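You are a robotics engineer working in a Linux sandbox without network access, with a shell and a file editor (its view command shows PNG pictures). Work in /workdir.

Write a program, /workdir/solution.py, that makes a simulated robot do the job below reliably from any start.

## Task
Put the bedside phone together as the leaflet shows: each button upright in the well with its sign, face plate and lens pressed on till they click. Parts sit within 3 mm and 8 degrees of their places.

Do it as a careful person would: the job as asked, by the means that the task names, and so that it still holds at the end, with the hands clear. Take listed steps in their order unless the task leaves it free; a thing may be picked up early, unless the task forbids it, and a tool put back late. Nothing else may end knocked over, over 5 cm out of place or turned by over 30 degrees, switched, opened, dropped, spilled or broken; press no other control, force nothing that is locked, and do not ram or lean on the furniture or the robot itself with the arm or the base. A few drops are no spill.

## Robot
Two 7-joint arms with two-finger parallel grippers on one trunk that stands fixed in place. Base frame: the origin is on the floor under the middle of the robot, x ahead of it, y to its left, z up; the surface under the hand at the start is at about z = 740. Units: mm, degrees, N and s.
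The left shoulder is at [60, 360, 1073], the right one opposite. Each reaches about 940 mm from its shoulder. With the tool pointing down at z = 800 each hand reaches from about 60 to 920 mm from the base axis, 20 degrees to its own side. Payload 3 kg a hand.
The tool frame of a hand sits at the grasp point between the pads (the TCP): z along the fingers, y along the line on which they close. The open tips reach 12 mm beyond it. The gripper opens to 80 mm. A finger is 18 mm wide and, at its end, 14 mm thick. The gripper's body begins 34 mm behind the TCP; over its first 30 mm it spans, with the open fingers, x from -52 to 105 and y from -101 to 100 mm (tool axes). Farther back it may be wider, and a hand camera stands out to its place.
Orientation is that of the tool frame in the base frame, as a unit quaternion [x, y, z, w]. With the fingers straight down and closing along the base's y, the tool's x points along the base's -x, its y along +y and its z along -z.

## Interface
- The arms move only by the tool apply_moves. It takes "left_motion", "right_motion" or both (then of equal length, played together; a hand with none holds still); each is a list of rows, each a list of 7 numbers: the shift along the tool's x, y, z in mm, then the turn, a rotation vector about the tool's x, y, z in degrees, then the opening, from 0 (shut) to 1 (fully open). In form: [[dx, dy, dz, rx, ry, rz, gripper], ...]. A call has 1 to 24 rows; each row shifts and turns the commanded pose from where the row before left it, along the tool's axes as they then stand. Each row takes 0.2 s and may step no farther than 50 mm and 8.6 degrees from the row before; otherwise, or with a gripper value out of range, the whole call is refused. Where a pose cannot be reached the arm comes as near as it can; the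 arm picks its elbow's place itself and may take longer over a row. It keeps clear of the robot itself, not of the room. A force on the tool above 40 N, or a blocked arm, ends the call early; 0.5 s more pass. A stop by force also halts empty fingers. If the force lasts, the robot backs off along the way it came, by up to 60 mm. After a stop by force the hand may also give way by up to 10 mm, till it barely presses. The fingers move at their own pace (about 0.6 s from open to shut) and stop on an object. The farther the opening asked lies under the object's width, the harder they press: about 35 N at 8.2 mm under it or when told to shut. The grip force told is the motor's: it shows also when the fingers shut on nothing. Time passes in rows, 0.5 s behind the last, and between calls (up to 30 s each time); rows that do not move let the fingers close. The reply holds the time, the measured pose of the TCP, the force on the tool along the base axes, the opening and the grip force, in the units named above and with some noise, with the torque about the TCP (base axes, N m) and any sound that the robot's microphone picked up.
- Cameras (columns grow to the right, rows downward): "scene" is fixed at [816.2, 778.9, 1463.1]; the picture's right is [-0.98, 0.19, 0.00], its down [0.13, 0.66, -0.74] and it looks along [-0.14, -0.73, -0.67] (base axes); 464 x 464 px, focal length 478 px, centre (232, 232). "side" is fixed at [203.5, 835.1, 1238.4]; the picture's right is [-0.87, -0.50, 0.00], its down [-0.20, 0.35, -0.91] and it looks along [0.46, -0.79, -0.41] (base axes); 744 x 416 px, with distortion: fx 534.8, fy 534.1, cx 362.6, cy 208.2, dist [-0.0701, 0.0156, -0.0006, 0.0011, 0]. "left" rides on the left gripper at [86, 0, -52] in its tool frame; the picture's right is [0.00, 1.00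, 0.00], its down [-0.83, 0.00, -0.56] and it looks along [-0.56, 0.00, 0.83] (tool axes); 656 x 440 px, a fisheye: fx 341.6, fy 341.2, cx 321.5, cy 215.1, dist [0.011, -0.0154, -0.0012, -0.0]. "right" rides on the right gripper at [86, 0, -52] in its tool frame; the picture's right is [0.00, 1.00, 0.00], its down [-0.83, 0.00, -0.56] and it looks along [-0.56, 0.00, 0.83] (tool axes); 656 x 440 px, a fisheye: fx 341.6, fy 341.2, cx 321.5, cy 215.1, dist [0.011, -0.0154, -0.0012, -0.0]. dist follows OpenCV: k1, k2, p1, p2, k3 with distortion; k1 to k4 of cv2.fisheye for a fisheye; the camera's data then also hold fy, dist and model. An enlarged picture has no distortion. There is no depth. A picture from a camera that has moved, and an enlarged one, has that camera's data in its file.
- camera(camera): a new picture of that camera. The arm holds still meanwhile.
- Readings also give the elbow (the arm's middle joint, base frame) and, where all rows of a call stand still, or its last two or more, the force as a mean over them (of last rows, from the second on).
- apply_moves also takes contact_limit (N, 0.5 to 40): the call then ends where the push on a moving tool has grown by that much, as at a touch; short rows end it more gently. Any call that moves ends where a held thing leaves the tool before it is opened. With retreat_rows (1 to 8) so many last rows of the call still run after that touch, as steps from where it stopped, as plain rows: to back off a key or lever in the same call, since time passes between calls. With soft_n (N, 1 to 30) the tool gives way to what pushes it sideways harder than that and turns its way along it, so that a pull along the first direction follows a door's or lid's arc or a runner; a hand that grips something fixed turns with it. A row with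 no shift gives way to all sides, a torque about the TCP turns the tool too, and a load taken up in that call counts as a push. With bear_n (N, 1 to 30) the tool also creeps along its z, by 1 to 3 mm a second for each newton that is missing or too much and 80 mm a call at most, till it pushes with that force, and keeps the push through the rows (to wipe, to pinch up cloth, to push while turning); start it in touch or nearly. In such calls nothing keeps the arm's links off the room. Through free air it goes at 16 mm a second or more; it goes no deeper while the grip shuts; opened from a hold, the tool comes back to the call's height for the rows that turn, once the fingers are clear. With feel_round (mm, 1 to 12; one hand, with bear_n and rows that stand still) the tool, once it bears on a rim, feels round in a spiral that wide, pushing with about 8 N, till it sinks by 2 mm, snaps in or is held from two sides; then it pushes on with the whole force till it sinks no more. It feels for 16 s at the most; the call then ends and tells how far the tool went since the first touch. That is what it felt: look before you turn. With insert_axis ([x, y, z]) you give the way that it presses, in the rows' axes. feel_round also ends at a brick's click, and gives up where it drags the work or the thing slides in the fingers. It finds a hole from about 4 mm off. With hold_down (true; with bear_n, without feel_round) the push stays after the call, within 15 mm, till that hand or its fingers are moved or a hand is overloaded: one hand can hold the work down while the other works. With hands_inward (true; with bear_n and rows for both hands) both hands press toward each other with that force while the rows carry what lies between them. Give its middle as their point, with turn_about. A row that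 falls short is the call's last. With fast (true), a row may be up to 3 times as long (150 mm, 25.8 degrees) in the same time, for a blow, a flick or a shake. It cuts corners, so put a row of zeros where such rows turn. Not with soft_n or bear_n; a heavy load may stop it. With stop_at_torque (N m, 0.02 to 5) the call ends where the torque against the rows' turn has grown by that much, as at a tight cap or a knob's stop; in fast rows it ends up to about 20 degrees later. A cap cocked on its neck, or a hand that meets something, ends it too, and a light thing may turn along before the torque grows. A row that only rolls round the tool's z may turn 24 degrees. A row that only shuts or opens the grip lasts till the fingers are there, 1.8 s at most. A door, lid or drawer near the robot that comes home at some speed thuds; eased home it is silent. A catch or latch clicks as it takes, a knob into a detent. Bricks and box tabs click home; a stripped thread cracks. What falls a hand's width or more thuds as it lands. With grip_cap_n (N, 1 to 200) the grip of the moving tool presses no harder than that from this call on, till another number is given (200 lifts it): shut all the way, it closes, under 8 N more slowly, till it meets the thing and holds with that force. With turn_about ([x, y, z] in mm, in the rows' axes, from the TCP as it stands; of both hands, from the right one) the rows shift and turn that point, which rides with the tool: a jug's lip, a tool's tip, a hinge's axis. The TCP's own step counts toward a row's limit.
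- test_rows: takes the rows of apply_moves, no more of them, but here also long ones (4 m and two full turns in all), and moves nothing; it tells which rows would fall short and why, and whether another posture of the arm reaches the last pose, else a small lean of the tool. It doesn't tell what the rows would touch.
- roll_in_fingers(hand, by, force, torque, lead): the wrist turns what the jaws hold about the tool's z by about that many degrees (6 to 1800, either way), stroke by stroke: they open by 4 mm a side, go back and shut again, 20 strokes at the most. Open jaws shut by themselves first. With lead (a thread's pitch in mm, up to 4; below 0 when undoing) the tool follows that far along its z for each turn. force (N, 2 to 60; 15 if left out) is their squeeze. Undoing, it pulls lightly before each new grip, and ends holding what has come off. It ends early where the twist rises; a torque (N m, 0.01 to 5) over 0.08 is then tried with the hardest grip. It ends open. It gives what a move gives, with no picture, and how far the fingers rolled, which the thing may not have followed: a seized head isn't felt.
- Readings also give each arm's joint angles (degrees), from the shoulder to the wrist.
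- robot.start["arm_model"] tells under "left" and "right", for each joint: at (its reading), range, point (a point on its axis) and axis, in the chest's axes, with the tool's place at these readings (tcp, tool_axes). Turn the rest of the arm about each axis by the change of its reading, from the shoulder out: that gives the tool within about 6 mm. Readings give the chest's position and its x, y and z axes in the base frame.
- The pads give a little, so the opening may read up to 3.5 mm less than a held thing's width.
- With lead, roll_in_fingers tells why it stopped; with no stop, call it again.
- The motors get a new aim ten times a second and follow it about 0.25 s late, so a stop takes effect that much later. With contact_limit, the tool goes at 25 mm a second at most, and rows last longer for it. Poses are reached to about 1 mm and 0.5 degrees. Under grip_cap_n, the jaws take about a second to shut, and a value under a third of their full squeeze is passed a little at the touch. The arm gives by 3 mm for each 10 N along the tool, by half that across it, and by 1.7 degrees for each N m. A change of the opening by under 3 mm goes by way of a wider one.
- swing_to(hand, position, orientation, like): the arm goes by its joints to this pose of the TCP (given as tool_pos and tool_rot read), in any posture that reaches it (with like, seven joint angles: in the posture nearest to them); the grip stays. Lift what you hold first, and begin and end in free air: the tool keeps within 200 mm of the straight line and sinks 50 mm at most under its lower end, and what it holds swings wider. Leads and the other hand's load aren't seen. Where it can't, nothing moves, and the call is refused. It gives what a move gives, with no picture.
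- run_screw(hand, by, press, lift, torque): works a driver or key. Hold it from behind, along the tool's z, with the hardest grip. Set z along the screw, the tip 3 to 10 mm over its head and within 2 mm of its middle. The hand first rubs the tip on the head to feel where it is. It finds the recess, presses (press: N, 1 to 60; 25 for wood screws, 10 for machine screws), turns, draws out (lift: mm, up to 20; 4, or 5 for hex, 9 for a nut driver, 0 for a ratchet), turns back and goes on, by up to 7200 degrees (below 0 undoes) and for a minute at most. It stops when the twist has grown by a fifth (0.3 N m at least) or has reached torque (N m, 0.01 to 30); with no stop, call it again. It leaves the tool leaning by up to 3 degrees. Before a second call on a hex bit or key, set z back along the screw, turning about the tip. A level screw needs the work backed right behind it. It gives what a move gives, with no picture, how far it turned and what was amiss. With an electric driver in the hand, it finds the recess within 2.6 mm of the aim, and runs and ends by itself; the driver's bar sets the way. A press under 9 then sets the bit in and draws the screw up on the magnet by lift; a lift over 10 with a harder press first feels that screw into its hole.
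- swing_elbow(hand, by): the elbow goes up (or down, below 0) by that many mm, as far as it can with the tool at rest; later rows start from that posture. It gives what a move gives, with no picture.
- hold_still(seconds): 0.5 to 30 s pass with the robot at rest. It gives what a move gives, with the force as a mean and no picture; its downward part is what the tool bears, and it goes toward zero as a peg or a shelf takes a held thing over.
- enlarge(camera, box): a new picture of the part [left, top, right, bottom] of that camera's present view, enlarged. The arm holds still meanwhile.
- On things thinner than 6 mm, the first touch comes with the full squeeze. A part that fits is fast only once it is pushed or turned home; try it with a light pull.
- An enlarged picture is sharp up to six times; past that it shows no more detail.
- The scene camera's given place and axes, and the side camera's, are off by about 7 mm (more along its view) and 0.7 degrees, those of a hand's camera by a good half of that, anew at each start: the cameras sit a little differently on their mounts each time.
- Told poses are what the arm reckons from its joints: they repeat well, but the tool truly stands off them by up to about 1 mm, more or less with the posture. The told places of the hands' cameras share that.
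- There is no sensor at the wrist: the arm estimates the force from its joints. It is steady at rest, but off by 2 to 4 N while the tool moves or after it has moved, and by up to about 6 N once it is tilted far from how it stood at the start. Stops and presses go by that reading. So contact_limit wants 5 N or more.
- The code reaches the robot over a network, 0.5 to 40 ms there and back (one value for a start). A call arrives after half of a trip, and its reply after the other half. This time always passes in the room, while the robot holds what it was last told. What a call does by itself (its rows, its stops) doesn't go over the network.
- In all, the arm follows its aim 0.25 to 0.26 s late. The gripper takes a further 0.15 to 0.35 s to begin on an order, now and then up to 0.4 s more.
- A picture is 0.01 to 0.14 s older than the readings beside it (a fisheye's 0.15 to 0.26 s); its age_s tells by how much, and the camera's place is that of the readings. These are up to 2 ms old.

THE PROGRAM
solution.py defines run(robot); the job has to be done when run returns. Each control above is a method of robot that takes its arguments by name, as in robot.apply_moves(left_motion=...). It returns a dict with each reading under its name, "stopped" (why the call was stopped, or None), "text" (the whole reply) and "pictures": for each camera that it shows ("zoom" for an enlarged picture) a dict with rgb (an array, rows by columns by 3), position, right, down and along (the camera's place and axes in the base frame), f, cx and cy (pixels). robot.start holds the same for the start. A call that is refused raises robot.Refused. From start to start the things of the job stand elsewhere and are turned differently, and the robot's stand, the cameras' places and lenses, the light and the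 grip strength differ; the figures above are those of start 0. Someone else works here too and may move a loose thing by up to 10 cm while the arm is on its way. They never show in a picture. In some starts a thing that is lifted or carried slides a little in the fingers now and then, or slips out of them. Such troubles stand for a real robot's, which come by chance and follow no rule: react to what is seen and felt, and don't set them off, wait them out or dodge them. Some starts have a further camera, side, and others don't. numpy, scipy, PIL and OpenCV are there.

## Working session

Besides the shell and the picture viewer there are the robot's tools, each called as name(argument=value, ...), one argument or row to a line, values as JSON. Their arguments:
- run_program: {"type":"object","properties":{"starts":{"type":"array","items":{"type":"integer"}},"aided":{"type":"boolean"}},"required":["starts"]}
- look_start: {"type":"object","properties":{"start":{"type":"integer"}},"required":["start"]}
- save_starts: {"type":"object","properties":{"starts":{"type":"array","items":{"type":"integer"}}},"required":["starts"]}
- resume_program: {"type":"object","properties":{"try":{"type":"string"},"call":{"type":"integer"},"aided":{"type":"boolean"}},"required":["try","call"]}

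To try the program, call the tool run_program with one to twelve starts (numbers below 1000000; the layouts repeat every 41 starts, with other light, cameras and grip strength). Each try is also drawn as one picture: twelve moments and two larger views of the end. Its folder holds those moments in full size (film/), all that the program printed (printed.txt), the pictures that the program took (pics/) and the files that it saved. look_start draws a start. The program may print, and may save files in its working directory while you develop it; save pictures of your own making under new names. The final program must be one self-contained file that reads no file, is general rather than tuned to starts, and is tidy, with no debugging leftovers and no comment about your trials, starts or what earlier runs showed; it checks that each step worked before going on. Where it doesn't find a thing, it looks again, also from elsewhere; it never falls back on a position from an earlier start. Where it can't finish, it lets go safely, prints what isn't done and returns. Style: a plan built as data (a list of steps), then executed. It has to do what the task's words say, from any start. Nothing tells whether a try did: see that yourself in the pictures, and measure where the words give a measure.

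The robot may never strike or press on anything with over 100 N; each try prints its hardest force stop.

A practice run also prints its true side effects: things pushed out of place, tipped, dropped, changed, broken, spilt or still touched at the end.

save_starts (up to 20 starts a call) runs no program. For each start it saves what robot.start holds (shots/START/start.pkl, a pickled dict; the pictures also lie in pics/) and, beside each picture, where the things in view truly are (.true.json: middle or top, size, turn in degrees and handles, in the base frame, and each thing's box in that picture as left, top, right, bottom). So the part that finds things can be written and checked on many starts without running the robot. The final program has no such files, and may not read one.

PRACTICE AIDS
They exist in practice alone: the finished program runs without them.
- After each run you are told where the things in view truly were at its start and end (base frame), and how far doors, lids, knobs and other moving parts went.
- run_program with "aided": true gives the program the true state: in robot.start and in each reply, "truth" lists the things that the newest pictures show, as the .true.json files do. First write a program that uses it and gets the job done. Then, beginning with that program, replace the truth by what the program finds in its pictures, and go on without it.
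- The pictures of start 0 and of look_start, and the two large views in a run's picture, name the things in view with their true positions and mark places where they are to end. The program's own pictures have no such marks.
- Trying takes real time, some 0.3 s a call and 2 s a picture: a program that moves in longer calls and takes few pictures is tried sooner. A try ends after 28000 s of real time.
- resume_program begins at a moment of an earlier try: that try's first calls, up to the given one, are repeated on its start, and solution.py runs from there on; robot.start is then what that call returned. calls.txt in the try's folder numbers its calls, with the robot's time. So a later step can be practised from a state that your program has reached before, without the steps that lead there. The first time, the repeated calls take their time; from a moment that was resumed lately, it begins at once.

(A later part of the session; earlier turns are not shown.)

```bash
cd /workdir; cat src/50_bench.py src/55_planning.py
```

```text
# ---------------------------------------------------------------- the bench
# A place is a part's pose in the frame of the phone's base. Each arm keeps its own pose of the base,
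# as its camera sees it. An angle of view is a distance, a slant from upright and a yaw.

TABLE_GUESS = 740.0
TILES = ((-130, 0), (-130, 320), (90, 320), (-130, -320), (90, -320))
ANGLES = ((420, 10, 0), (380, 28, -35), (400, 20, 50))
CLOSE_ANGLES = ((260, 28, -35), (260, 25, 40), (260, 25, -110), (260, 5, 0))
CALIBRATION_ANGLES = ((300, 20, 0), (260, 25, -100), (260, 0, -175), (210, 45, -20))
IN_SEAT = (1, 1, 1, 1, 1, 2)


def is_seat(place):
    return place[2, 3] > 15 and lean(place) < 0.01


class Bench:
    """What is known of the table and the things on it, and the ways to move over it and look at it."""

    def __init__(self, robot):
        self.arms = [Arm(robot, name) for name in ("left", "right")]
        self.parts = kit()
        self.base = self.leaflet = None
        self.maps = []
        self.unnamed = []
        self.strangers = np.empty((0, 3))

    @property
    def phone(self):
        return assembly(*(part for part in self.parts.values() if part.seated))

    def stands(self, pose):
        """Whether a pose is upright on the table."""
        return lean(pose) < 5 and abs(pose[2, 3] - self.base[2, 3]) < 5

    def loose(self, but=None):
        """(shape, pose) of all parts that are known to lie about."""
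        return self.unnamed + [(part.shape, part.pose) for part in self.parts.values()
                               if part is not but and part.pose is not None and not part.seated]

    def bodies(self, base, but=None):
        """(shape, pose) of the base, then of all parts whose places are known."""
        seated = [part for part in self.parts.values() if part.seated and part is not but]
        return [(BASE, base)] + [(part.shape, base @ frame(part.seat)) for part in seated] + self.loose(but)

    def screens(self, arm, but=None):
        """What may hide edges from an arm's camera."""
        return [arm.screen] + [(shape, pose, -0.3 if shape is BASE else 1) for shape, pose in self.bodies(arm.base, but)]

    def clearance(self, shape, pose, base, but=None):
        """About how far a shape stays from the table and from all that stands on it."""
        points = carry(pose, shape.points)
        gaps = [points[:, 2].min() - base[2, 3], EASEL.distance(self.leaflet, points).min()]
        for other, place in self.bodies(base, but):
            if shape.distance(pose, carry(place, other.middle)) < norm(other.size) / 2 + 10:
                gaps += [other.distance(place, points).min(), shape.distance(pose, carry(place, other.corners)).min()]
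        return min(gaps)

    def on_table(self, points):
        return np.any([chart.marks(chart.table, points) for chart in self.maps], axis=0).all()

    # ---- moving

    def park(self, arm):
        if not arm.parked:
            self.travel(arm, frame((620, arm.side * 540, 1000)), alone=False)
            arm.parked = True

    def travel(self, arm, goal, load=None, alone=True):
        """Takes a hand up, over all things and round the leaflet to a goal. load: the points of what it holds."""
        if alone:
            self.park(self.arms[arm is self.arms[0]])
        arm.parked = False
        points = HAND_POINTS if load is None else np.vstack([HAND_POINTS, load])
        table = TABLE_GUESS if self.base is None else self.base[2, 3]
        floor = table + (75 if load is None else 54 + np.ptp(load) / 12)
        ends = [shifted(pose, z=max(0, floor - carry(pose, points)[:, 2].min())) for pose in (arm.aim, goal)]
        stops = ends
        for limit in (60, 0, -60, -120) if self.base is not None else ():
            path = [pose for a, b in zip(stops, stops[1:]) for pose in arm.way(a, b, 30)]
            gaps = [EASEL.distance(self.leaflet, carry(pose, points)).min() for pose in ends + path]
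            if min(gaps) >= min(15, gaps[0] - 2, gaps[1] - 2):
                break
            stops = [ends[0], *(shifted(end, x=min(0, self.base[0, 3] + limit - end[0, 3])) for end in ends), ends[1]]
        pace = 44 if load is None else 25
        trouble = arm.move((stops[0], pace / 2), *((stop, pace) for stop in stops[1:]), (goal, pace / 2))
        if load is None and arm.twisted and arm.untwist():
            self.travel(arm, goal, alone=alone)
        elif trouble or norm((arm.pose - goal)[:3, 3]) > 10:
            raise Setback(trouble or f"the {arm.name} hand didn't get where it was sent")

    def look_from(self, arms, target, distance, slant, yaw):
        """Takes the camera that is best placed to look at a target. Returns its arm."""
        for arm in sorted(arms, key=lambda arm: norm(target - arm.shoulder) + 150 * arm.parked):
            pose = arm.viewpoint(target, distance, slant, yaw * arm.side)
            if pose is not None and EASEL.distance(self.leaflet, carry(pose, HAND_POINTS)).min() > 15:
                arm.grip = FULL_OPENING
                self.travel(arm, pose)
                return arm
        return None

    # ---- getting to know the base and the cameras

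    def find_base(self):
        for arm, place, pitch in ((self.arms[0], (520, 80, 1110), 5), (self.arms[1], (500, -80, 1150), 0),
                                  (self.arms[0], (420, 200, 1200), 5)):
            self.travel(arm, frame(place, 0, pitch))
            for rough in spot_base(arm.picture(), TABLE_GUESS):
                base, share = find_base(arm.close_up(carry(rough, ring(280, 280, 0, DECK))), rough, 35)
                if share > 0.55:
                    self.base = frame(base[:3, 3], heading(base))
                    self.leaflet = self.base @ frame((BASE.size[0] / 2, 0, 0))
                    return
        raise Setback("the base wasn't found")

    def calibrate(self, name):
        """Finds how a hand's camera is mounted, from the base seen from several sides and from the hand's own pads."""
        arm, = (arm for arm in self.arms if arm.name == name)
        sightings, base = [], self.base
        for angle in CALIBRATION_ANGLES:
            if self.look_from([arm], carry(base, (0, 0, DECK)), *angle):
                view = arm.close_up(carry(base, ring(240, 240, 0, DECK)))
                seen, share = find_base(view, base, 12 if sightings else 25)
                if share > 0.5:
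                    arm.mount, base = calibrate(sightings := sightings + [(view, seen)])
                    sightings = [(view, fit(view, BASE, base, LOOSE, 1.5).pose) for view, _ in sightings]
        if len(sightings) < 2:
            raise Setback(f"the {name} camera doesn't see the base")
        self.travel(arm, base @ frame((-130, 0, 150)))
        view = arm.close_up(carry(arm.pose, 1.15 * PADS.corners))
        pads, share = fit(view, PADS, arm.pose, (5, 5, 5, 1, 0, 1), 3.0)
        arm.mount, arm.base = calibrate(sightings, [(view, PADS, pads, arm.pose)] if share > 0.3 else [])
        LOG("cal", len(sightings), share, arm.base[:3, 3])
        self.base = arm.base

    def find_leaflet(self):
        """Finds the leaflet behind the base. Till then the hands keep off all that lies behind the base."""
        for angle in ((470, 30, 0), (450, 20, -25), (430, 40, 20)):
            if arm := self.look_from(self.arms, carry(self.base, (150, 0, 20)), *angle):
                rough = arm.base @ frame((150, 0, 0))
                view = arm.close_up(carry(rough, ring(200, 680, 0, 40, 30)))
                found = best(search(view, LEAFLET, [rough @ frame(yaw=yaw) for yaw in range(-10, 11)], 140, 3,
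                                    screens=[(BASE, arm.base, 1), (fingers(80), arm.pose, 5)]))
                LOG("leaflet", found.share, step_of(inv(arm.base) @ found.pose)[[0, 1, 5]])
                if found.share > 0.5:
                    self.leaflet = found.pose
                    return

    def follow_base(self, arm, seen, place=np.eye(4)):
        """Takes over where an arm sees the base round a place, if that has moved."""
        before, now = arm.base @ place, seen @ place
        shift = frame((*now[:2, 3], 0), heading(now)) @ inv(frame((*before[:2, 3], 0), heading(before)))
        if norm((now - before)[:2, 3]) > 1.7 or abs(heading(shift)) > 1:
            LOG("follow", step_of(inv(arm.base) @ shift @ arm.base)[[0, 1, 5]])
            for holder in (self, *self.arms):
                holder.base = shift @ holder.base

    def check_base(self):
        """Looks whether the base still stands where it stood."""
        for angle in (CALIBRATION_ANGLES[0], *ANGLES[1:]):
            if arm := self.look_from(self.arms, carry(self.base, (0, 0, DECK)), *angle):
                view = arm.close_up(carry(arm.base, ring(340, 340, 0, DECK)))
                for radius, pitch, turns in ((16, 2, range(-4, 5)), (120, 4, range(-30, 31, 2))):
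                    poses = [arm.base @ frame(yaw=turn) for turn in turns]
                    found = best(search(view, self.phone, poses, radius, pitch, 2, [arm.screen], (50, 50, 2, 0, 0, 9)))
                    LOG("rebase", found.share)
                    if found.share > 0.45:
                        self.follow_base(arm, found.pose)
                        return
        raise Setback("the base wasn't found")

    # ---- finding the parts

    def missing(self):
        return [part for part in self.parts.values() if part.pose is None]

    def forget_unnamed(self, point):
        self.unnamed = [(shape, pose) for shape, pose in self.unnamed if shape.distance(pose, point) > 5]

    def note_small(self, arm, point, screens):
        """Looks closely at a point on the table and enters the part that stands there. Returns whether one does."""
        view = arm.close_up(around(point, 40))
        kind, (pose, share) = small_part_at(view, point, arm.base[2, 3], screens)
        if share < 0.5:
            return False
        name, pose = name_of(view, kind, pose)
        LOG("note", name, share)
        self.forget_unnamed(carry(pose, kind.shape.middle))
        if name is None or self.parts[name].seated or share < 0.6:
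            self.unnamed.append((kind.shape, pose))
            return False
        self.parts[name].pose = pose
        return True

    def note_large(self, arm, view, part, rough, screens):
        """Enters a large part if it lies on the table near a rough pose and it is clear which way round."""
        rough = frame((*view.slide(rough[:3, 3], arm.base[2, 3] + part.shape.middle[2])[:2], arm.base[2, 3]), heading(rough))
        ends = large_part_at(view, part.shape, rough, screens)
        if best(ends).share > 0.33:
            close = arm.close_up(span_of(part.shape, best(ends).pose, 25))
            found, reverse = large_part_at(close, part.shape, best(ends).pose, screens)
            lead = found.share - reverse.share
            LOG("large", ends[0].share, ends[1].share, found.share, reverse.share)
            clear = lead > max(0.01, 0.08 - abs(ends[0].share - ends[1].share) / 2)
            if found.share > 0.42 and clear and close.shows(carry(found.pose, part.shape.corners)).all():
                part.pose = found.pose

    def scan(self, middle, angle, thorough):
        """Enters the parts that stand on the table round a point. Returns the spots that it couldn't tell."""
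        arm = self.look_from(self.arms, middle, *angle)
        if arm is None:
            return []
        table = arm.base[2, 3]
        view = arm.close_up(middle + ring(380, 400, 60, 0) * angle[0] / 420)
        screens = [(BASE, arm.base, 3), (fingers(80), arm.pose, 3), (EASEL, self.leaflet, 0)]
        chart = TableMap(view, np.r_[middle[:2], table], 250, screens)
        self.maps.append(chart)
        for part in self.missing():
            for rough in chart.slabs(part.shape, part.kind is RECEIVER) if part.kind.large else ():
                if part.pose is None:
                    self.note_large(arm, view, part, rough, screens)
        untold = []
        for point, radius, length in sorted(chart.spots(), key=lambda spot: spot[2]):
            known = any(part.shape.distance(part.pose, view.slide(point, carry(part.pose, part.shape.middle)[2])) < 8
                        for part in self.parts.values() if part.pose is not None)
            likely = radius > 4 and length < 48
            wanted = any(not part.kind.large for part in self.missing())
            if wanted and not known and (likely or thorough) and view.shows(around(point, 15)).all():
                if not self.note_small(arm, point, screens) and likely:
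                    untold.append(point)
        return untold

    def survey(self):
        """Looks over the whole table, from other sides too while parts are missing."""
        for turn, angle in enumerate(ANGLES):
            for _, pose in list(self.unnamed):
                if self.missing():
                    self.scan(pose[:3, 3], (260, *angle[1:]), False)
            for tile in TILES:
                if self.missing() or len(self.maps) < len(TILES):
                    self.scan(carry(self.base, (*tile, 0)), angle, turn == 2)

    def note_strangers(self):
        """Enters what else stands on the table, as tall as it may be, so that the hands keep off it."""
        points = np.vstack([self.strangers] + [chart.strangers(self.bodies(self.base)) for chart in self.maps])
        points = points[~np.any([chart.marks(chart.bare, points) for chart in self.maps], axis=0)]
        self.strangers = np.vstack([points + rise * UP for rise in (3, 23, 43)])

    def check_place(self, arm, part, place, view=None):
        """Looks whether a part rests at a place, and enters it there. Returns whether it does."""
        expected = arm.base @ place
        view = view or arm.close_up(span_of(part.shape, expected, 25))
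        pose, share = fit(view, part.shape, expected, IN_SEAT if is_seat(place) else FLAT, 2.5, self.screens(arm, part))
        LOG("seat", part, arm, view, (pose, share), expected)
        miss = step_of(inv(expected) @ pose)
        part.lose(expected)
        if share > 0.43 and (not is_seat(place) or norm(miss[:3]) < 3.5 and norm(miss[3:]) < 5):
            part.pose, part.seated = pose, is_seat(place)
        return part.pose is not None

    def look_round(self, part, poses, radius):
        """Looks from two sides for a fallen part near some poses, and enters it if it is there."""
        region = np.vstack([span_of(part.shape, pose, radius + 10) for pose in poses[::1 + len(poses) // 40]])
        arms, views = self.arms, []
        for angle in CLOSE_ANGLES:
            if len(views) < 2 and (arm := self.look_from(arms, region.mean(0), angle[0] + 80 * part.kind.large, *angle[1:])):
                arms, views = [arm], views + [arm.close_up(region)]
        if len(views) == 2:
            pose, share = locate(*views, part.shape, poses, radius, self.screens(arms[0])[1:])
            LOG("fallen", part, views, arms[0], pose, share, poses)
            if share > 0.47:
                part.pose = pose

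    def find_fallen(self, part, angle, spots):
        """Looks for a part that may lie anyhow: on the base, under the way it was carried, or at spots on the table."""
        if part.kind.large:
            self.look_round(part, landings(part, self.base[2, 3]), 20)
            return
        if BASE.distance(self.base, part.lost_at) < 150 and (
                arm := self.look_from(self.arms, carry(self.base, (0, 0, DECK)), 300, angle[1] - 8, angle[2])):
            view = arm.close_up(carry(arm.base, ring(240, 240, 0, DECK)))
            spots = spots + spots_on_base(view, arm.base, part.paint, self.bodies(arm.base)[1:])
        for point in spots:
            if part.pose is None:
                self.forget_unnamed(point)
                self.look_round(part, tumbles(part.kind, point), 10)

    def find(self, part):
        """Looks for a part in its seat, then round where it was lost, then everywhere."""
        seat = carry(self.base, part.seat)
        for angle in ANGLES if part.trail else ():
            if part.pose is None and norm(part.trail[-1][:2, 3] - seat[:2]) < 30:
                if arm := self.look_from(self.arms, seat, 260, *angle[1:]):
                    self.check_place(arm, part, frame(part.seat))
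            if part.pose is None:
                spots = self.scan(np.r_[part.lost_at[:2], self.base[2, 3]], angle, angle is not ANGLES[0])
                if part.pose is None:
                    self.find_fallen(part, angle, sorted(spots, key=lambda spot: norm(spot - part.lost_at))[:3])
        if part.pose is None:
            self.survey()
        if part.pose is None:
            raise Setback("it wasn't found")


# ---------------------------------------------------------------- choosing grips

PITCHES = (0, -10, 10, -20, 20, -25, -29, 30, -32, 38, 46, 54)
TILTS = (0, -8, 8, -16, 16, -24, 24, -90, 90, -105, 105, 180)
PAD_MIDDLE = np.array([0, 0, -3.0])
HOVER = 55.0
REGRIP_COST = 1.0


@dataclass(eq=False)
class Grip:
    """A way for one arm to hold a part."""

    arm: Arm
    hand: np.ndarray     # the hand's pose in the part's frame
    gape: float          # the opening with which the fingers come
    width: float = None  # the opening at which they hold; None for a rough grip
    risk: float = 0.0

    @property
    def cost(self):
        return 0.5 * (min(lean(self.hand), 60) / 45) ** 2 + 0.1 * self.arm.parked + self.risk

    @property
    def slack(self):
        """The opening with which the fingers leave."""
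        return self.width + 8 if self.width else self.gape


def hand_at(point, lowest, yaw, pitch, roll=0):
    """A hand with its pads on the upright through a point and its shut fingertips at a height."""
    hand = frame(point, yaw) @ frame(roll=roll) @ frame(pitch=pitch) @ frame(-PAD_MIDDLE)
    return shifted(hand, z=lowest - bottom(fingers(0), hand))


def grips_on(kind, arms):
    """All ways to hold an upright part squarely from above."""
    return [Grip(arm, hand_at(kind.handle, kind.handle[2] - kind.depth, yaw + flip, pitch), width + 12, width)
            for arm, (yaw, width), flip, pitch in itertools.product(arms, kind.widths.items(), (0, 180), PITCHES)]


def scoops_on(kind, arms):
    """Rough grips on an upright part, from any side and with the hand leaning sideways too."""
    for yaw, pitch, roll in itertools.product(range(0, 360, 15), PITCHES, (0, -11, 11, -22, 22)):
        gape = round(np.ptp(carry(frame(yaw=-yaw), kind.shape.corners)[:, 1])) + 10
        hand = hand_at(kind.handle, kind.handle[2] - kind.depth - 5, yaw, pitch, roll)
        hand = shifted(hand, z=max(-abs(roll) / 4, 3 - bottom(fingers(gape), hand)))
        askew = abs(wrap(yaw, min(kind.period, 90)))
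        if gape < FULL_OPENING and carry(hand, ring(18, 0.1, 0, -TIP))[:, 2].min() < kind.handle[2] - 6:
            yield from (Grip(arm, hand, gape, risk=(askew / 30) ** 2 + (roll / 30) ** 2) for arm in arms)


def grips_across(part, arms):
    """Rough grips on a part that lies anyhow, closing about along a line on which it would be held upright."""
    middle = carry(part.pose, (*part.kind.handle[:2], part.shape.middle[2]))
    for (yaw, width), flip in itertools.product(part.kind.widths.items(), (0, 180)):
        line = part.pose @ frame(yaw=yaw + flip + 90)
        slope = np.degrees(np.arcsin(np.clip(line[2, 0], -1, 1)))
        for arm, pitch, rise in itertools.product(arms, PITCHES, (-4, 0, 3, 6)) if abs(slope) < 40 else ():
            hand = hand_at(middle, middle[2] + rise, heading(line) - 90, pitch, np.clip(slope, -12, 12))
            yield Grip(arm, inv(part.pose) @ hand, width + 13 + abs(slope) / 5, risk=(rise + 4) / 8 + abs(slope) / 15)


def rakes_on(kind, arms, way):
    """Open fingers set down behind a bar, so as to draw it one way along the part's x."""
    point = np.subtract(kind.handle, (way * (kind.widths[90] / 2 + 13), 0, 0))
    return [Grip(arm, hand_at(point, kind.handle[2] - kind.depth, yaw, pitch), 44)
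            for arm, yaw, pitch in itertools.product(arms, (0, 180), PITCHES)]


def hover_over(hand):
    return hand @ frame((0, 0, HOVER))


def effort(bench, part, grip, place):
    """How awkward a grip on a part is at a place; infinite where it can't be done."""
    arm = grip.arm
    hand = shifted(arm.base @ place @ grip.hand, z=part.kind.drop * is_seat(place))
    cost = max(arm.strain(hand), arm.strain(hover_over(hand)))
    if np.isinf(cost) or arm.side * hand[1, 3] < -220:
        return np.inf
    tips = fingers(round(grip.slack if is_seat(place) else grip.gape))
    if bench.clearance(tips, hand, arm.base, part) < 0.3:
        return np.inf
    room = min(bench.clearance(HAND_BODY, pose, arm.base, part) for pose in (hand, hover_over(hand)))
    if room < 4:
        return np.inf
    near = bench.strangers[norm(bench.strangers - hand[:3, 3], axis=1) < 180]
    apart = min(shape.distance(hand, near).min(initial=6) for shape in (tips, HAND_BODY))
    return cost + 0.5 * max(0, 1 - room / 12) + (6 - apart) / 4


def feasible(bench, part, grips, places):
    """(cost, grip, place) for each grip that can be used at one of the places."""
    costs = ((grip.cost + effort(bench, part, grip, place), grip, place) for grip in grips for place in places)
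    return [item for item in costs if item[0] < np.inf]


def cheapest(options):
    return min(options, key=lambda option: option[0], default=(np.inf, None, None))


def free_places(bench, part, avoid=()):
    """A few places on the table, near the base, where a part can be set down and taken again."""
    def room(points):
        gaps = [shape.distance(pose, points) for shape, pose in (*bench.bodies(bench.base, part), *avoid)]
        return np.min([*gaps, KDTree(bench.strangers).query(points)[0]], axis=0)

    radius = part.shape.size[:2].min() / 2
    points = carry(bench.base, grid(315, 705, 15).reshape(-1, 3) - (90, 0, 0))
    spare = room(points + 2 * UP) - radius
    merit = spare.clip(None, 65) - 0.1 * np.abs(points[:, 1]) - 0.05 * np.abs(points[:, 0] - bench.base[0, 3] + 170)
    chosen = []
    for point in points[[index for index in np.argsort(-merit) if spare[index] > 20]]:
        if len(chosen) < 4 and all(norm(point - other) > 70 for other in chosen):
            chosen += [point] * int(bench.on_table(around(point, max(radius, 30) + 25)))
    poses = [frame(point, yaw) for point in chosen for yaw in range(0, 360, 45)]
    return [inv(bench.base) @ pose for pose in poses
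            if room(carry(pose, part.shape.points)).min() > 12 and bench.on_table(span_of(part.shape, pose, 15))]


def choose_move(bench, part, avoid=()):
    """The grip for a part and where to take it: its seat, or a place on the table to take it anew.

    With bodies to avoid it goes to a place on the table that is clear of them.
    """
    here = inv(bench.base) @ part.pose
    grips = grips_on(part.kind, bench.arms)
    picks, puts = feasible(bench, part, grips, [here]), feasible(bench, part, grips, part.seats)
    if not picks:
        picks = sorted(feasible(bench, part, scoops_on(part.kind, bench.arms), [here]), key=lambda pick: pick[0])[:12]
    moves = [(first + second - grip.cost, grip, seat)
             for first, grip, _ in picks for second, same, seat in puts if same is grip and not avoid]
    if cheapest(moves)[0] > cheapest(picks)[0] + cheapest(puts)[0] + REGRIP_COST:
        for place in free_places(bench, part, avoid):
            stay = functools.cache(functools.partial(effort, bench, part, place=place))
            first, grip, _ = cheapest((cost + stay(grip), grip, place) for cost, grip, _ in picks)
            moves.append((first + min(cost + stay(other) for cost, other, _ in puts) + REGRIP_COST, grip, place))
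    cost, grip, place = cheapest(moves)
    if np.isinf(cost):
        raise Setback("no hand can take it there")
    return grip, place


def choose_righting(bench, part):
    """The grip for a fallen part and where to set it down: upright if that can be, else so that it can be next."""
    picks = feasible(bench, part, grips_across(part, bench.arms), [inv(bench.base) @ part.pose])
    moves = []
    for (cost, grip, _), spot, tilt in itertools.product(picks, free_places(bench, part), TILTS):
        place = spot @ frame(pitch=tilt) @ frame(yaw=90 - heading(grip.hand @ frame(yaw=90)))
        place = shifted(place, z=1.5 - bottom(part.shape, place))
        if lean(place @ grip.hand) < max(PITCHES) + 3:
            moves.append((cost + abs(tilt) / 12 + (abs(tilt) > 45) * (3 + 3 * place[0, 2]), grip, place))
    choice = np.inf, None, None
    for cost, grip, place in sorted(moves, key=lambda move: move[0]):
        if cost < choice[0] - 0.5:
            choice = cheapest([choice, (cost + effort(bench, part, grip, place), grip, place)])
    if np.isinf(choice[0]):
        raise Setback("no hand can pick it up")
    return choice[1:]
```

```bash
cd /workdir; cat src/60_hands.py src/90_plan.py; cat dev/w_log.py dev/t1.py dev/t5.py
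```

```text
# ---------------------------------------------------------------- handling parts

AS_GRIPPED = (0.3, 1, 0.6, 1, 2, 1)
SUNK = (0.3, 1, 4, 1, 2, 1)
SLIPPED = (3, 1, 4, 4, 10, 1)
SLIDES = [(0, 0, z, roll, pitch, 0) for z in (0, -4) for roll, pitch in ((0, 0), (0, -10), (0, 10), (-6, 0), (6, 0))]
NEARLY_STILL = (3, 3, 0.7, 0.2, 0.2, 0.7)
STILL = (0.4, 0.4, 0.3, 0.1, 0.1, 0.15)


def holding(arm):
    return arm.grip == 0 and arm.opening > 6


def let_go(arm, opening):
    arm.set_grip(opening)
    arm.move((shifted(arm.aim, z=10), 4), (hover_over(shifted(arm.aim, z=10)), 15))


def approach(bench, part, grip):
    """Takes the open fingers over a part and has a last look at it. Returns the pose for the hand."""
    arm, pose = grip.arm, part.pose
    if bench.stands(pose):
        pose = frame((*pose[:2, 3], arm.base[2, 3]), heading(pose))
    arm.grip = grip.gape
    bench.travel(arm, hover_over(pose @ grip.hand))
    view, screens = arm.close_up(span_of(part.shape, pose, 22)), bench.screens(arm, part)
    found = best(search(view, part.shape, [pose @ frame(yaw=turn) for turn in (-3, -1.5, 0, 1.5, 3)], 8, 1, 2, screens))
    share = found.share and fit(view, part.shape, found.pose, LOOSE, 1.5, screens).share
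    LOG("pick", part, arm, view, (found.pose, share) if share else None, part.pose)
    if share < 0.42 or name_of(view, part.kind, found.pose)[0] not in (part.name, None):
        raise Setback("it isn't where it was")
    part.pose = found.pose
    return part.pose @ grip.hand


def descend(arm, hand):
    """Lowers the open fingers from over a pose."""
    if arm.move((hand @ frame((0, 0, 28)), 12), rest=1) or arm.move((hand, 4.5), contact_limit=10):
        raise Setback("the fingers met something on their way down")


def grasp(grip, hand):
    """Shuts the fingers on a thing. Returns its pose in the hand."""
    arm = grip.arm
    descend(arm, hand)
    arm.set_grip(0)
    LOG("grip", arm.opening)
    if not holding(arm) or grip.width and abs(arm.opening - grip.width) > 4:
        raise Setback("the fingers didn't get it")
    return nudge(step_of(inv(arm.pose) @ hand) * (1, 0, 1, 0, 1, 0)) @ inv(grip.hand)


def pose_in_hand(view, part, grip, held):
    """The pose of a held part: as it was gripped, unless the view shows that it has sunk or swung."""
    arm, expected = grip.arm, grip.arm.pose @ held
    pivot = frame(part.kind.handle - UP * part.kind.depth / 2, heading(grip.hand))
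    settle = functools.partial(fit, view, part.shape, screens=[arm.screen], expected=expected, pivot=pivot)
    fits = [settle(expected @ pivot @ nudge(slide) @ inv(pivot), SLIPPED, 2.5) for slide in SLIDES]
    pose, share = next(found for found in fits if found.share > best(fits).share - 0.05)
    sunk = (inv(expected @ pivot) @ pose @ pivot)[2, 3] < -1.5
    plain = settle(pose, SUNK, 1.5) if sunk else settle(expected, AS_GRIPPED, 1.5)
    pose = plain.pose if plain.share > share - 0.04 else pose
    LOG("held", part, arm, view, (pose, share), expected)
    if share < 0.4 or not holding(arm):
        raise Setback("it has slipped in the fingers")
    return pose


def sight(bench, part, grip, held, place):
    """Looks at a held part over a place. Returns its pose in the hand and the pose of that place."""
    arm, base = grip.arm, grip.arm.base
    view = arm.close_up(np.vstack([span_of(part.shape, arm.pose @ held, 8),
                                   carry(base @ place, ring(*part.shape.size[:2] + 80, 30, 10))]))
    pose = pose_in_hand(view, part, grip, held)
    if is_seat(place):
        screens = [arm.screen] + [(*body, 1.5) for body in [(part.shape, pose), *bench.loose(part)]]
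        starts = search(view, bench.phone, [base @ frame(yaw=turn) for turn in (-1, 0, 1)], 5, 0.7, 2, screens)
        base, share = best(fit(view, bench.phone, start, NEARLY_STILL, 1.5, screens) for start, _ in [(base, 0), *starts])
        base = fit(view, BASE, base, STILL, 1.0, [(part.shape, pose, 1.5), *bench.screens(arm, part)], pivot=place).pose
        LOG("base", part, arm, view, (base, share), arm.base, place)
        if share < 0.35:
            raise Setback("the base isn't where it was")
        bench.follow_base(arm, base, place)
    return inv(arm.pose) @ pose, base @ place


def lower(arm, hand, entry, short):
    """Lowers a hand to a height over a pose, circling a little where the part catches. Returns whether it went in."""
    if trouble := arm.move((shifted(hand, z=entry + 8), 5), (shifted(hand, z=entry + 2.5), 6)):
        raise Setback(trouble)
    arm.move((shifted(hand, z=entry + 1.5), 1.5), (shifted(hand, z=short), 1.2), contact_limit=12)
    LOG("down", short, (arm.pose - hand)[:3, 3])
    for radius in (1.0, 2.0) if entry else ():
        height = (arm.pose - hand)[2, 3]
        if height > max(short + 0.8, entry - 2.5) and holding(arm) and not arm.clicked:
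            z = max(short, height - 2)
            circle = [shifted(hand, *radius * unit(point)[:2], z) for point in ring(2, 2, 1, 0)]
            arm.move(*((pose, 3) for pose in circle), (shifted(hand, z=z), 3), rest=1)
            arm.move((shifted(hand, z=short), 1.2), contact_limit=12)
            LOG("wiggle", (arm.pose - hand)[:3, 3])
    return arm.clicked or (arm.pose - hand)[2, 3] < max(entry - 1.5, short + 0.8, 3)


def put(bench, part, grip, held, place):
    """Takes a held part to a place and lowers it as far as the fingers have room."""
    arm, entry = grip.arm, part.kind.entry * is_seat(place)
    rise = max(entry + 10, DECK + 17 - place[2, 3]) if entry else 25
    for _ in range(2):
        bench.travel(arm, shifted(arm.base @ place, z=rise) @ inv(held), carry(held, part.shape.corners))
        held, goal = sight(bench, part, grip, held, place) if grip.width else (held, arm.base @ place)
        tips, hand, base = fingers(round(grip.slack)), goal @ inv(held), goal @ inv(place)
        least = part.kind.drop if entry and part.kind is SHEET else 0
        short = next(z for z in itertools.count(least, 0.25) if bench.clearance(tips, shifted(hand, z=z), base, part) > 0.6)
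        arrived = lower(arm, hand, entry, short)
        if not holding(arm):
            raise Setback("it slipped out of the fingers")
        if arrived or not entry:
            return
    raise Setback("it doesn't go in")


def give_back(bench, part, grip):
    """Frees a hand after a setback: what it still holds goes back where it was taken."""
    arm, hand = grip.arm, part.pose @ grip.hand
    if holding(arm) and norm((arm.pose - hand)[:3, 3]) > 10:
        with contextlib.suppress(Setback):
            bench.travel(arm, shifted(hand, z=20), carry(inv(grip.hand), part.shape.corners))
            arm.move((hand, 2), contact_limit=6)
    part.lose(*(pose @ inv(grip.hand) for pose in (arm.trail[-8:] if arm.grip == 0 else [hand])))
    let_go(arm, max(arm.opening + 4 * holding(arm), grip.slack))


def transfer(bench, part, grip, place):
    """Moves a part from where it lies to a place."""
    LOG("move", part.name, grip, place)
    for arm in bench.arms:
        arm.clicked = False
    try:
        put(bench, part, grip, grasp(grip, approach(bench, part, grip)), place)
    except Setback:
        give_back(bench, part, grip)
        raise
    let_go(grip.arm, grip.slack)
    part.lose(bench.base @ place)
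    if grip.width and not bench.check_place(grip.arm, part, place):
        raise Setback("it doesn't sit right")


def make_room(bench, shape, start, goal):
    """Moves aside the loose parts that stand in the way of a thing that is to slide from a start to a goal."""
    for part in bench.parts.values():
        if part.pose is not None and not part.seated and part.shape is not shape:
            before, after = (shape.distance(pose, carry(part.pose, part.shape.points)).min() for pose in (start, goal))
            if after < min(15, before - 2):
                transfer(bench, part, *choose_move(bench, part, [(shape, goal)]))


def rake_in(bench, part):
    """Draws the face plate nearer, with open fingers behind its bar, till a hand can take it."""
    here, way = inv(bench.base) @ part.pose, -np.sign(part.pose[0, 0])
    grips = grips_on(part.kind, bench.arms)
    pull = next((pull for pull in range(30, 120, 10)
                 if feasible(bench, part, grips, [here @ frame((way * (pull - 25), 0, 0))])), 120)
    slide = frame((way * pull, 0, 0))
    make_room(bench, part.shape, part.pose, part.pose @ slide)
    _, rake, _ = cheapest(feasible(bench, part, rakes_on(part.kind, bench.arms, way), [here]))
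    if rake is None:
        raise Setback("no hand reaches it")
    LOG("move", part.name, rake, here)
    try:
        descend(rake.arm, approach(bench, part, rake))
        part.pose = part.pose @ slide
        rake.arm.move((part.pose @ rake.hand, 4), contact_limit=15)
        LOG("pulled", pull)
    finally:
        rake.arm.move((hover_over(shifted(rake.arm.aim, *-3 * way * part.pose[:3, 0])), 8))
        part.lose(part.pose)


def seat_part(bench, name):
    """Brings a part into its seat, by way of places on the table where that is needed."""
    part = bench.parts[name]
    for _ in range(7):
        bench.find(part)
        if part.seated:
            return
        if not bench.stands(part.pose):
            transfer(bench, part, *choose_righting(bench, part))
        elif part.kind is SHEET and not feasible(bench, part, grips_on(SHEET, bench.arms), [inv(bench.base) @ part.pose]):
            rake_in(bench, part)
        else:
            transfer(bench, part, *choose_move(bench, part))
    raise Setback("no hand can take it to its place")


def confirm(bench, *names):
    """Looks whether parts still sit in their places, and seats again those that don't."""
    if arm := bench.look_from(bench.arms, carry(bench.base, (0, 0, DECK)), *CALIBRATION_ANGLES[0]):
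        parts = [bench.parts[name] for name in names]
        view = arm.close_up(np.vstack([span_of(part.shape, arm.base @ frame(part.seat), 15) for part in parts]))
        LOG("confirm")
        for part in parts:
            bench.check_place(arm, part, frame(part.seat), view)
    for name in names:
        seat_part(bench, name)


def press_home(bench, name):
    """Presses on a part with shut fingers till it clicks, unless it has clicked already."""
    if any(arm.clicked for arm in bench.arms):
        return
    part = bench.parts[name]
    _, grip, seat = cheapest(feasible(bench, part, grips_on(part.kind, bench.arms), part.seats))
    if grip is None:
        raise Setback("no hand reaches it")
    arm, tips = grip.arm, carry(grip.hand, fingers(0).corners)
    tip = tips[tips[:, 2] < tips[:, 2].min() + 0.5].mean(0)
    hand = arm.base @ seat @ shifted(grip.hand, *(part.kind.handle - tip))
    arm.grip = 0
    bench.travel(arm, shifted(hand, z=12))
    for force in (18, 30):
        if not arm.clicked:
            arm.move((shifted(hand, z=4), 2), rest=1)
            arm.move((shifted(hand, z=-12), 0.75), rest=1, contact_limit=force)
            LOG("press", (arm.pose - hand)[:3, 3])
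            arm.move((shifted(hand, z=12), 4))
    arm.move((hover_over(hand), 15))
    if not arm.clicked:
        raise Setback("it didn't click")


FRONT_WALL = Kind(BASE, 360, (-93.25, -8, DECK), 6, {90: 19.5}, 0)
PULLS = (0, 25, 35, 45)


def draw_base_near(bench):
    """Where a seat is out of both arms' reach, draws the base nearer by its front wall."""
    def reached(part, pull):
        seat = shifted(frame(part.seat), x=3 - pull)
        return any(effort(bench, part, grip, seat) < np.inf for grip in grips_on(part.kind, bench.arms))

    pull = next((pull for pull in PULLS if all(reached(part, pull) for part in bench.parts.values())), PULLS[-1])
    LOG("pull", pull)
    if not pull:
        return
    for part in bench.missing():
        bench.find(part)
    make_room(bench, BASE, bench.base, shifted(bench.base, x=-pull))
    grip = min((grip for grip in grips_on(FRONT_WALL, bench.arms) if lean(grip.hand) < 1),
               key=lambda grip: grip.arm.strain(bench.base @ grip.hand))
    arm, hand = grip.arm, grip.arm.base @ grip.hand
    arm.grip = grip.width + 5
    bench.travel(arm, hover_over(hand))
    try:
        grasp(grip, hand)
        arm.move((shifted(hand, x=-pull), 3), contact_limit=30)
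        LOG("pulled", (arm.pose - hand)[:3, 3])
        bench.follow_base(arm, arm.pose @ inv(grip.hand))
    finally:
        let_go(arm, grip.width + 5)
    bench.check_base()


# ---------------------------------------------------------------- the plan

def clear_hands(bench):
    for arm in bench.arms:
        bench.park(arm)


PLAN = [
    ("find the base", Bench.find_base),
    ("calibrate the left camera", Bench.calibrate, "left"),
    ("calibrate the right camera", Bench.calibrate, "right"),
    ("find the leaflet", Bench.find_leaflet),
    ("find the parts", Bench.survey),
    ("note what else is on the table", Bench.note_strangers),
    ("bring the base within reach", draw_base_near),
    *((f"put button {sign} in its well", seat_part, sign) for sign in WELLS),
    ("check the buttons", confirm, *WELLS),
    ("lay the face plate on", seat_part, "face plate"),
    ("press the face plate till it clicks", press_home, "face plate"),
    ("set the lens on", seat_part, "lens"),
    ("press the lens till it clicks", press_home, "lens"),
    ("put the sounder in", seat_part, "sounder"),
    ("put the plunger in", seat_part, "plunger"),
    ("check the sounder and the plunger", confirm, "sounder", "plunger"),
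    ("lay the handset in its cradle", seat_part, "handset"),
    ("check the finished phone", confirm, "face plate", "lens", "handset"),
]
ATTEMPTS = 4


def attempt(bench, title, action, *arguments):
    """Does one step of the plan, again after a setback. Returns whether it worked."""
    for count in range(ATTEMPTS):
        try:
            if count and all(arm.base is not None for arm in bench.arms):
                bench.check_base()
            action(bench, *arguments)
            return True
        except Setback as setback:
            LOG("!!", str(setback))
            print(f"{title}: {setback}")
            if "wasn't found" in str(setback): break
    return False


def run(robot):
    bench = Bench(robot)
    for title, *_ in itertools.dropwhile(lambda step: attempt(bench, *step), PLAN):
        print("not done:", title)
    with contextlib.suppress(Setback):
        clear_hands(bench)
import pickle,time,os
_P=[];_L=[None]
def _f(a,n=1): return '['+' '.join(f'{x:.{n}f}' for x in np.ravel(a))+']'
def _pic(v): return dict(rgb=v.rgb.astype(np.uint8),f=v.told_focal[0],fy=v.told_focal[1],cx=v.centre[0],cy=v.centre[1],position=v.told[:3,3],right=v.told[:3,0],down=v.told[:3,1],along=v.told[:3,2],dist=v.fisheye,model=None if v.fisheye is None else 'fisheye')
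def _say(s):
    with open('log.txt','a') as f: f.write(s)
_N=[0]
def LOG(tag,*a):
    if tag in('pick','held','seat','base'):
        part,arm,view,found,exp=a[:5]
        if found is None: return _say(f' {tag}:none')
        T=a[5] if tag=='base' else np.eye(4)
        _P.append((tag,part.name,_pic(view) if view is not _L[-1] else None,arm.mount,found[0],arm.pose,arm.opening,exp))
        _L[-1]=view
        _say(f' {tag}#{len(_P)-1} {found[1]:.2f}{_f(step_of(inv(exp@T)@found[0]@T))}')
    elif tag=='fallen':
        part,views,arm,pose,share,poses=a
        _P.append((tag,part.name,[_pic(v) for v in views],arm.mount,pose,poses[0],[n for n,p in _B[0].parts.items() if p.seated],arm.base))
        _say(f' fallen#{len(_P)-1} {share:.2f}'+(f'{_f(carry(inv(arm.base)@pose,part.shape.middle),0)} lean {lean(pose):.0f}' if share else ''))
    elif tag=='note': _say(f' n:{a[0]}{a[1]:.2f}'.replace('0.','.'))
    elif tag=='move':
        e=Rotation.from_matrix((a[2]@a[1].hand)[:3,:3]).as_euler('ZYX',degrees=True)
        _say(f'\n{a[0]} @{_N[0]} {a[1].arm.name[0]} {_f(e[:2],0)} w{a[1].width}'+('' if a[2][2,3]>5 else f' STAGE{_f(a[2][:2,3],0)}'))
    else: _say(f' {tag} '+' '.join(_f(x) if isinstance(x,np.ndarray) else f'{x:.2f}' if isinstance(x,float) else str(x) for x in a))
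_J=[]
class _Spy:
    def __init__(s,r): s.r=r;s.start=r.start;s.Refused=r.Refused
    def __getattr__(s,k):
        def call(**kw):
            _N[0]+=1;out=getattr(s.r,k)(**kw)
            _J.append((_N[0],k,{x:out[x] for x in out if x not in('pictures','text')}))
            extra={x:out[x] for x in out if x not in s.start and out[x] and not any(w in x for w in('mean','allow','stops so far','stopped in'))}
            if extra: _say(f' <<{_N[0]} {extra}>>')
            if out.get('stopped') and 'as much as was asked' not in out['stopped']: _say(f' <<{_N[0]} {out["stopped"][:130]}>>')
            return out
        return call
_run,_Bench0=run,Bench;_B=[]
class Bench(_Bench0):
    def __init__(s,r): _Bench0.__init__(s,r);_B.append(s)
def run(robot):
    try: _run(_Spy(robot))
    finally:
        b=_B[0];_say(f'\nend @{_N[0]}\n')
        pickle.dump((_P,{a.name:(a.mount,a.base) for a in b.arms},{n:(p.pose,p.seated) for n,p in b.parts.items()},b.leaflet),open("log.pkl","wb"));np.save("strangers.npy",b.strangers)
        pickle.dump(_J,open('calls.pkl','wb'))
_put=put
_FAULT={'red':frame((-170,-60,22),20,75),'green':frame((30,-36,48),25),'blue':frame((-40,-50,48),30),'1':frame((-180,40,22),10,-75),'2':frame((-2,-36,47)),
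 '3':frame((20,-101,55),10),'4':frame((2,-22,55),20),'5':frame((-68,60,50),40),'6':frame((-28,-61,47)),'7':frame((-74,-64,40)),'8':frame((-50,-36,47),30),
 'face plate':frame((-9,70,62),5),'lens':frame((20,20,58),30),'sounder':frame((-30,40,58)),'plunger':frame((-170,0,30),30,50),'handset':frame((10,95,65),8)}
def put(bench,part,grip,held,place):
    if part.name not in _FAULT or not grip.width: return _put(bench,part,grip,held,place)
    arm=grip.arm;F=_FAULT.pop(part.name)
    if lean(F)>1:
        spot=free_places(bench,part)[0];t=min(lean(F),54+step_of(grip.hand@frame(yaw=-heading(grip.hand)))[4]*0)
        hand=frame(carry(arm.base@spot,(0,0,45)),180 if part.name!='1' else -60*arm.side,58)
    else:
        hand=min((arm.base@F@frame(yaw=y)@inv(held) for y in((0,180) if part.kind is not RECEIVER and part.name not in '26' else (0,))),key=arm.strain)
        if not np.isfinite(arm.strain(hand)): _FAULT[part.name]=F;return _put(bench,part,grip,held,place)
    bench.travel(arm,hand,carry(held,part.shape.corners));tr=arm.trail
    arm.set_grip(arm.opening+14);arm.move((shifted(hand,z=60),20));arm.set_grip(0);arm.trail=tr
    raise Setback('TEST DROP')
_attempt=attempt
def attempt(*a):
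    _attempt(*a);return True
```

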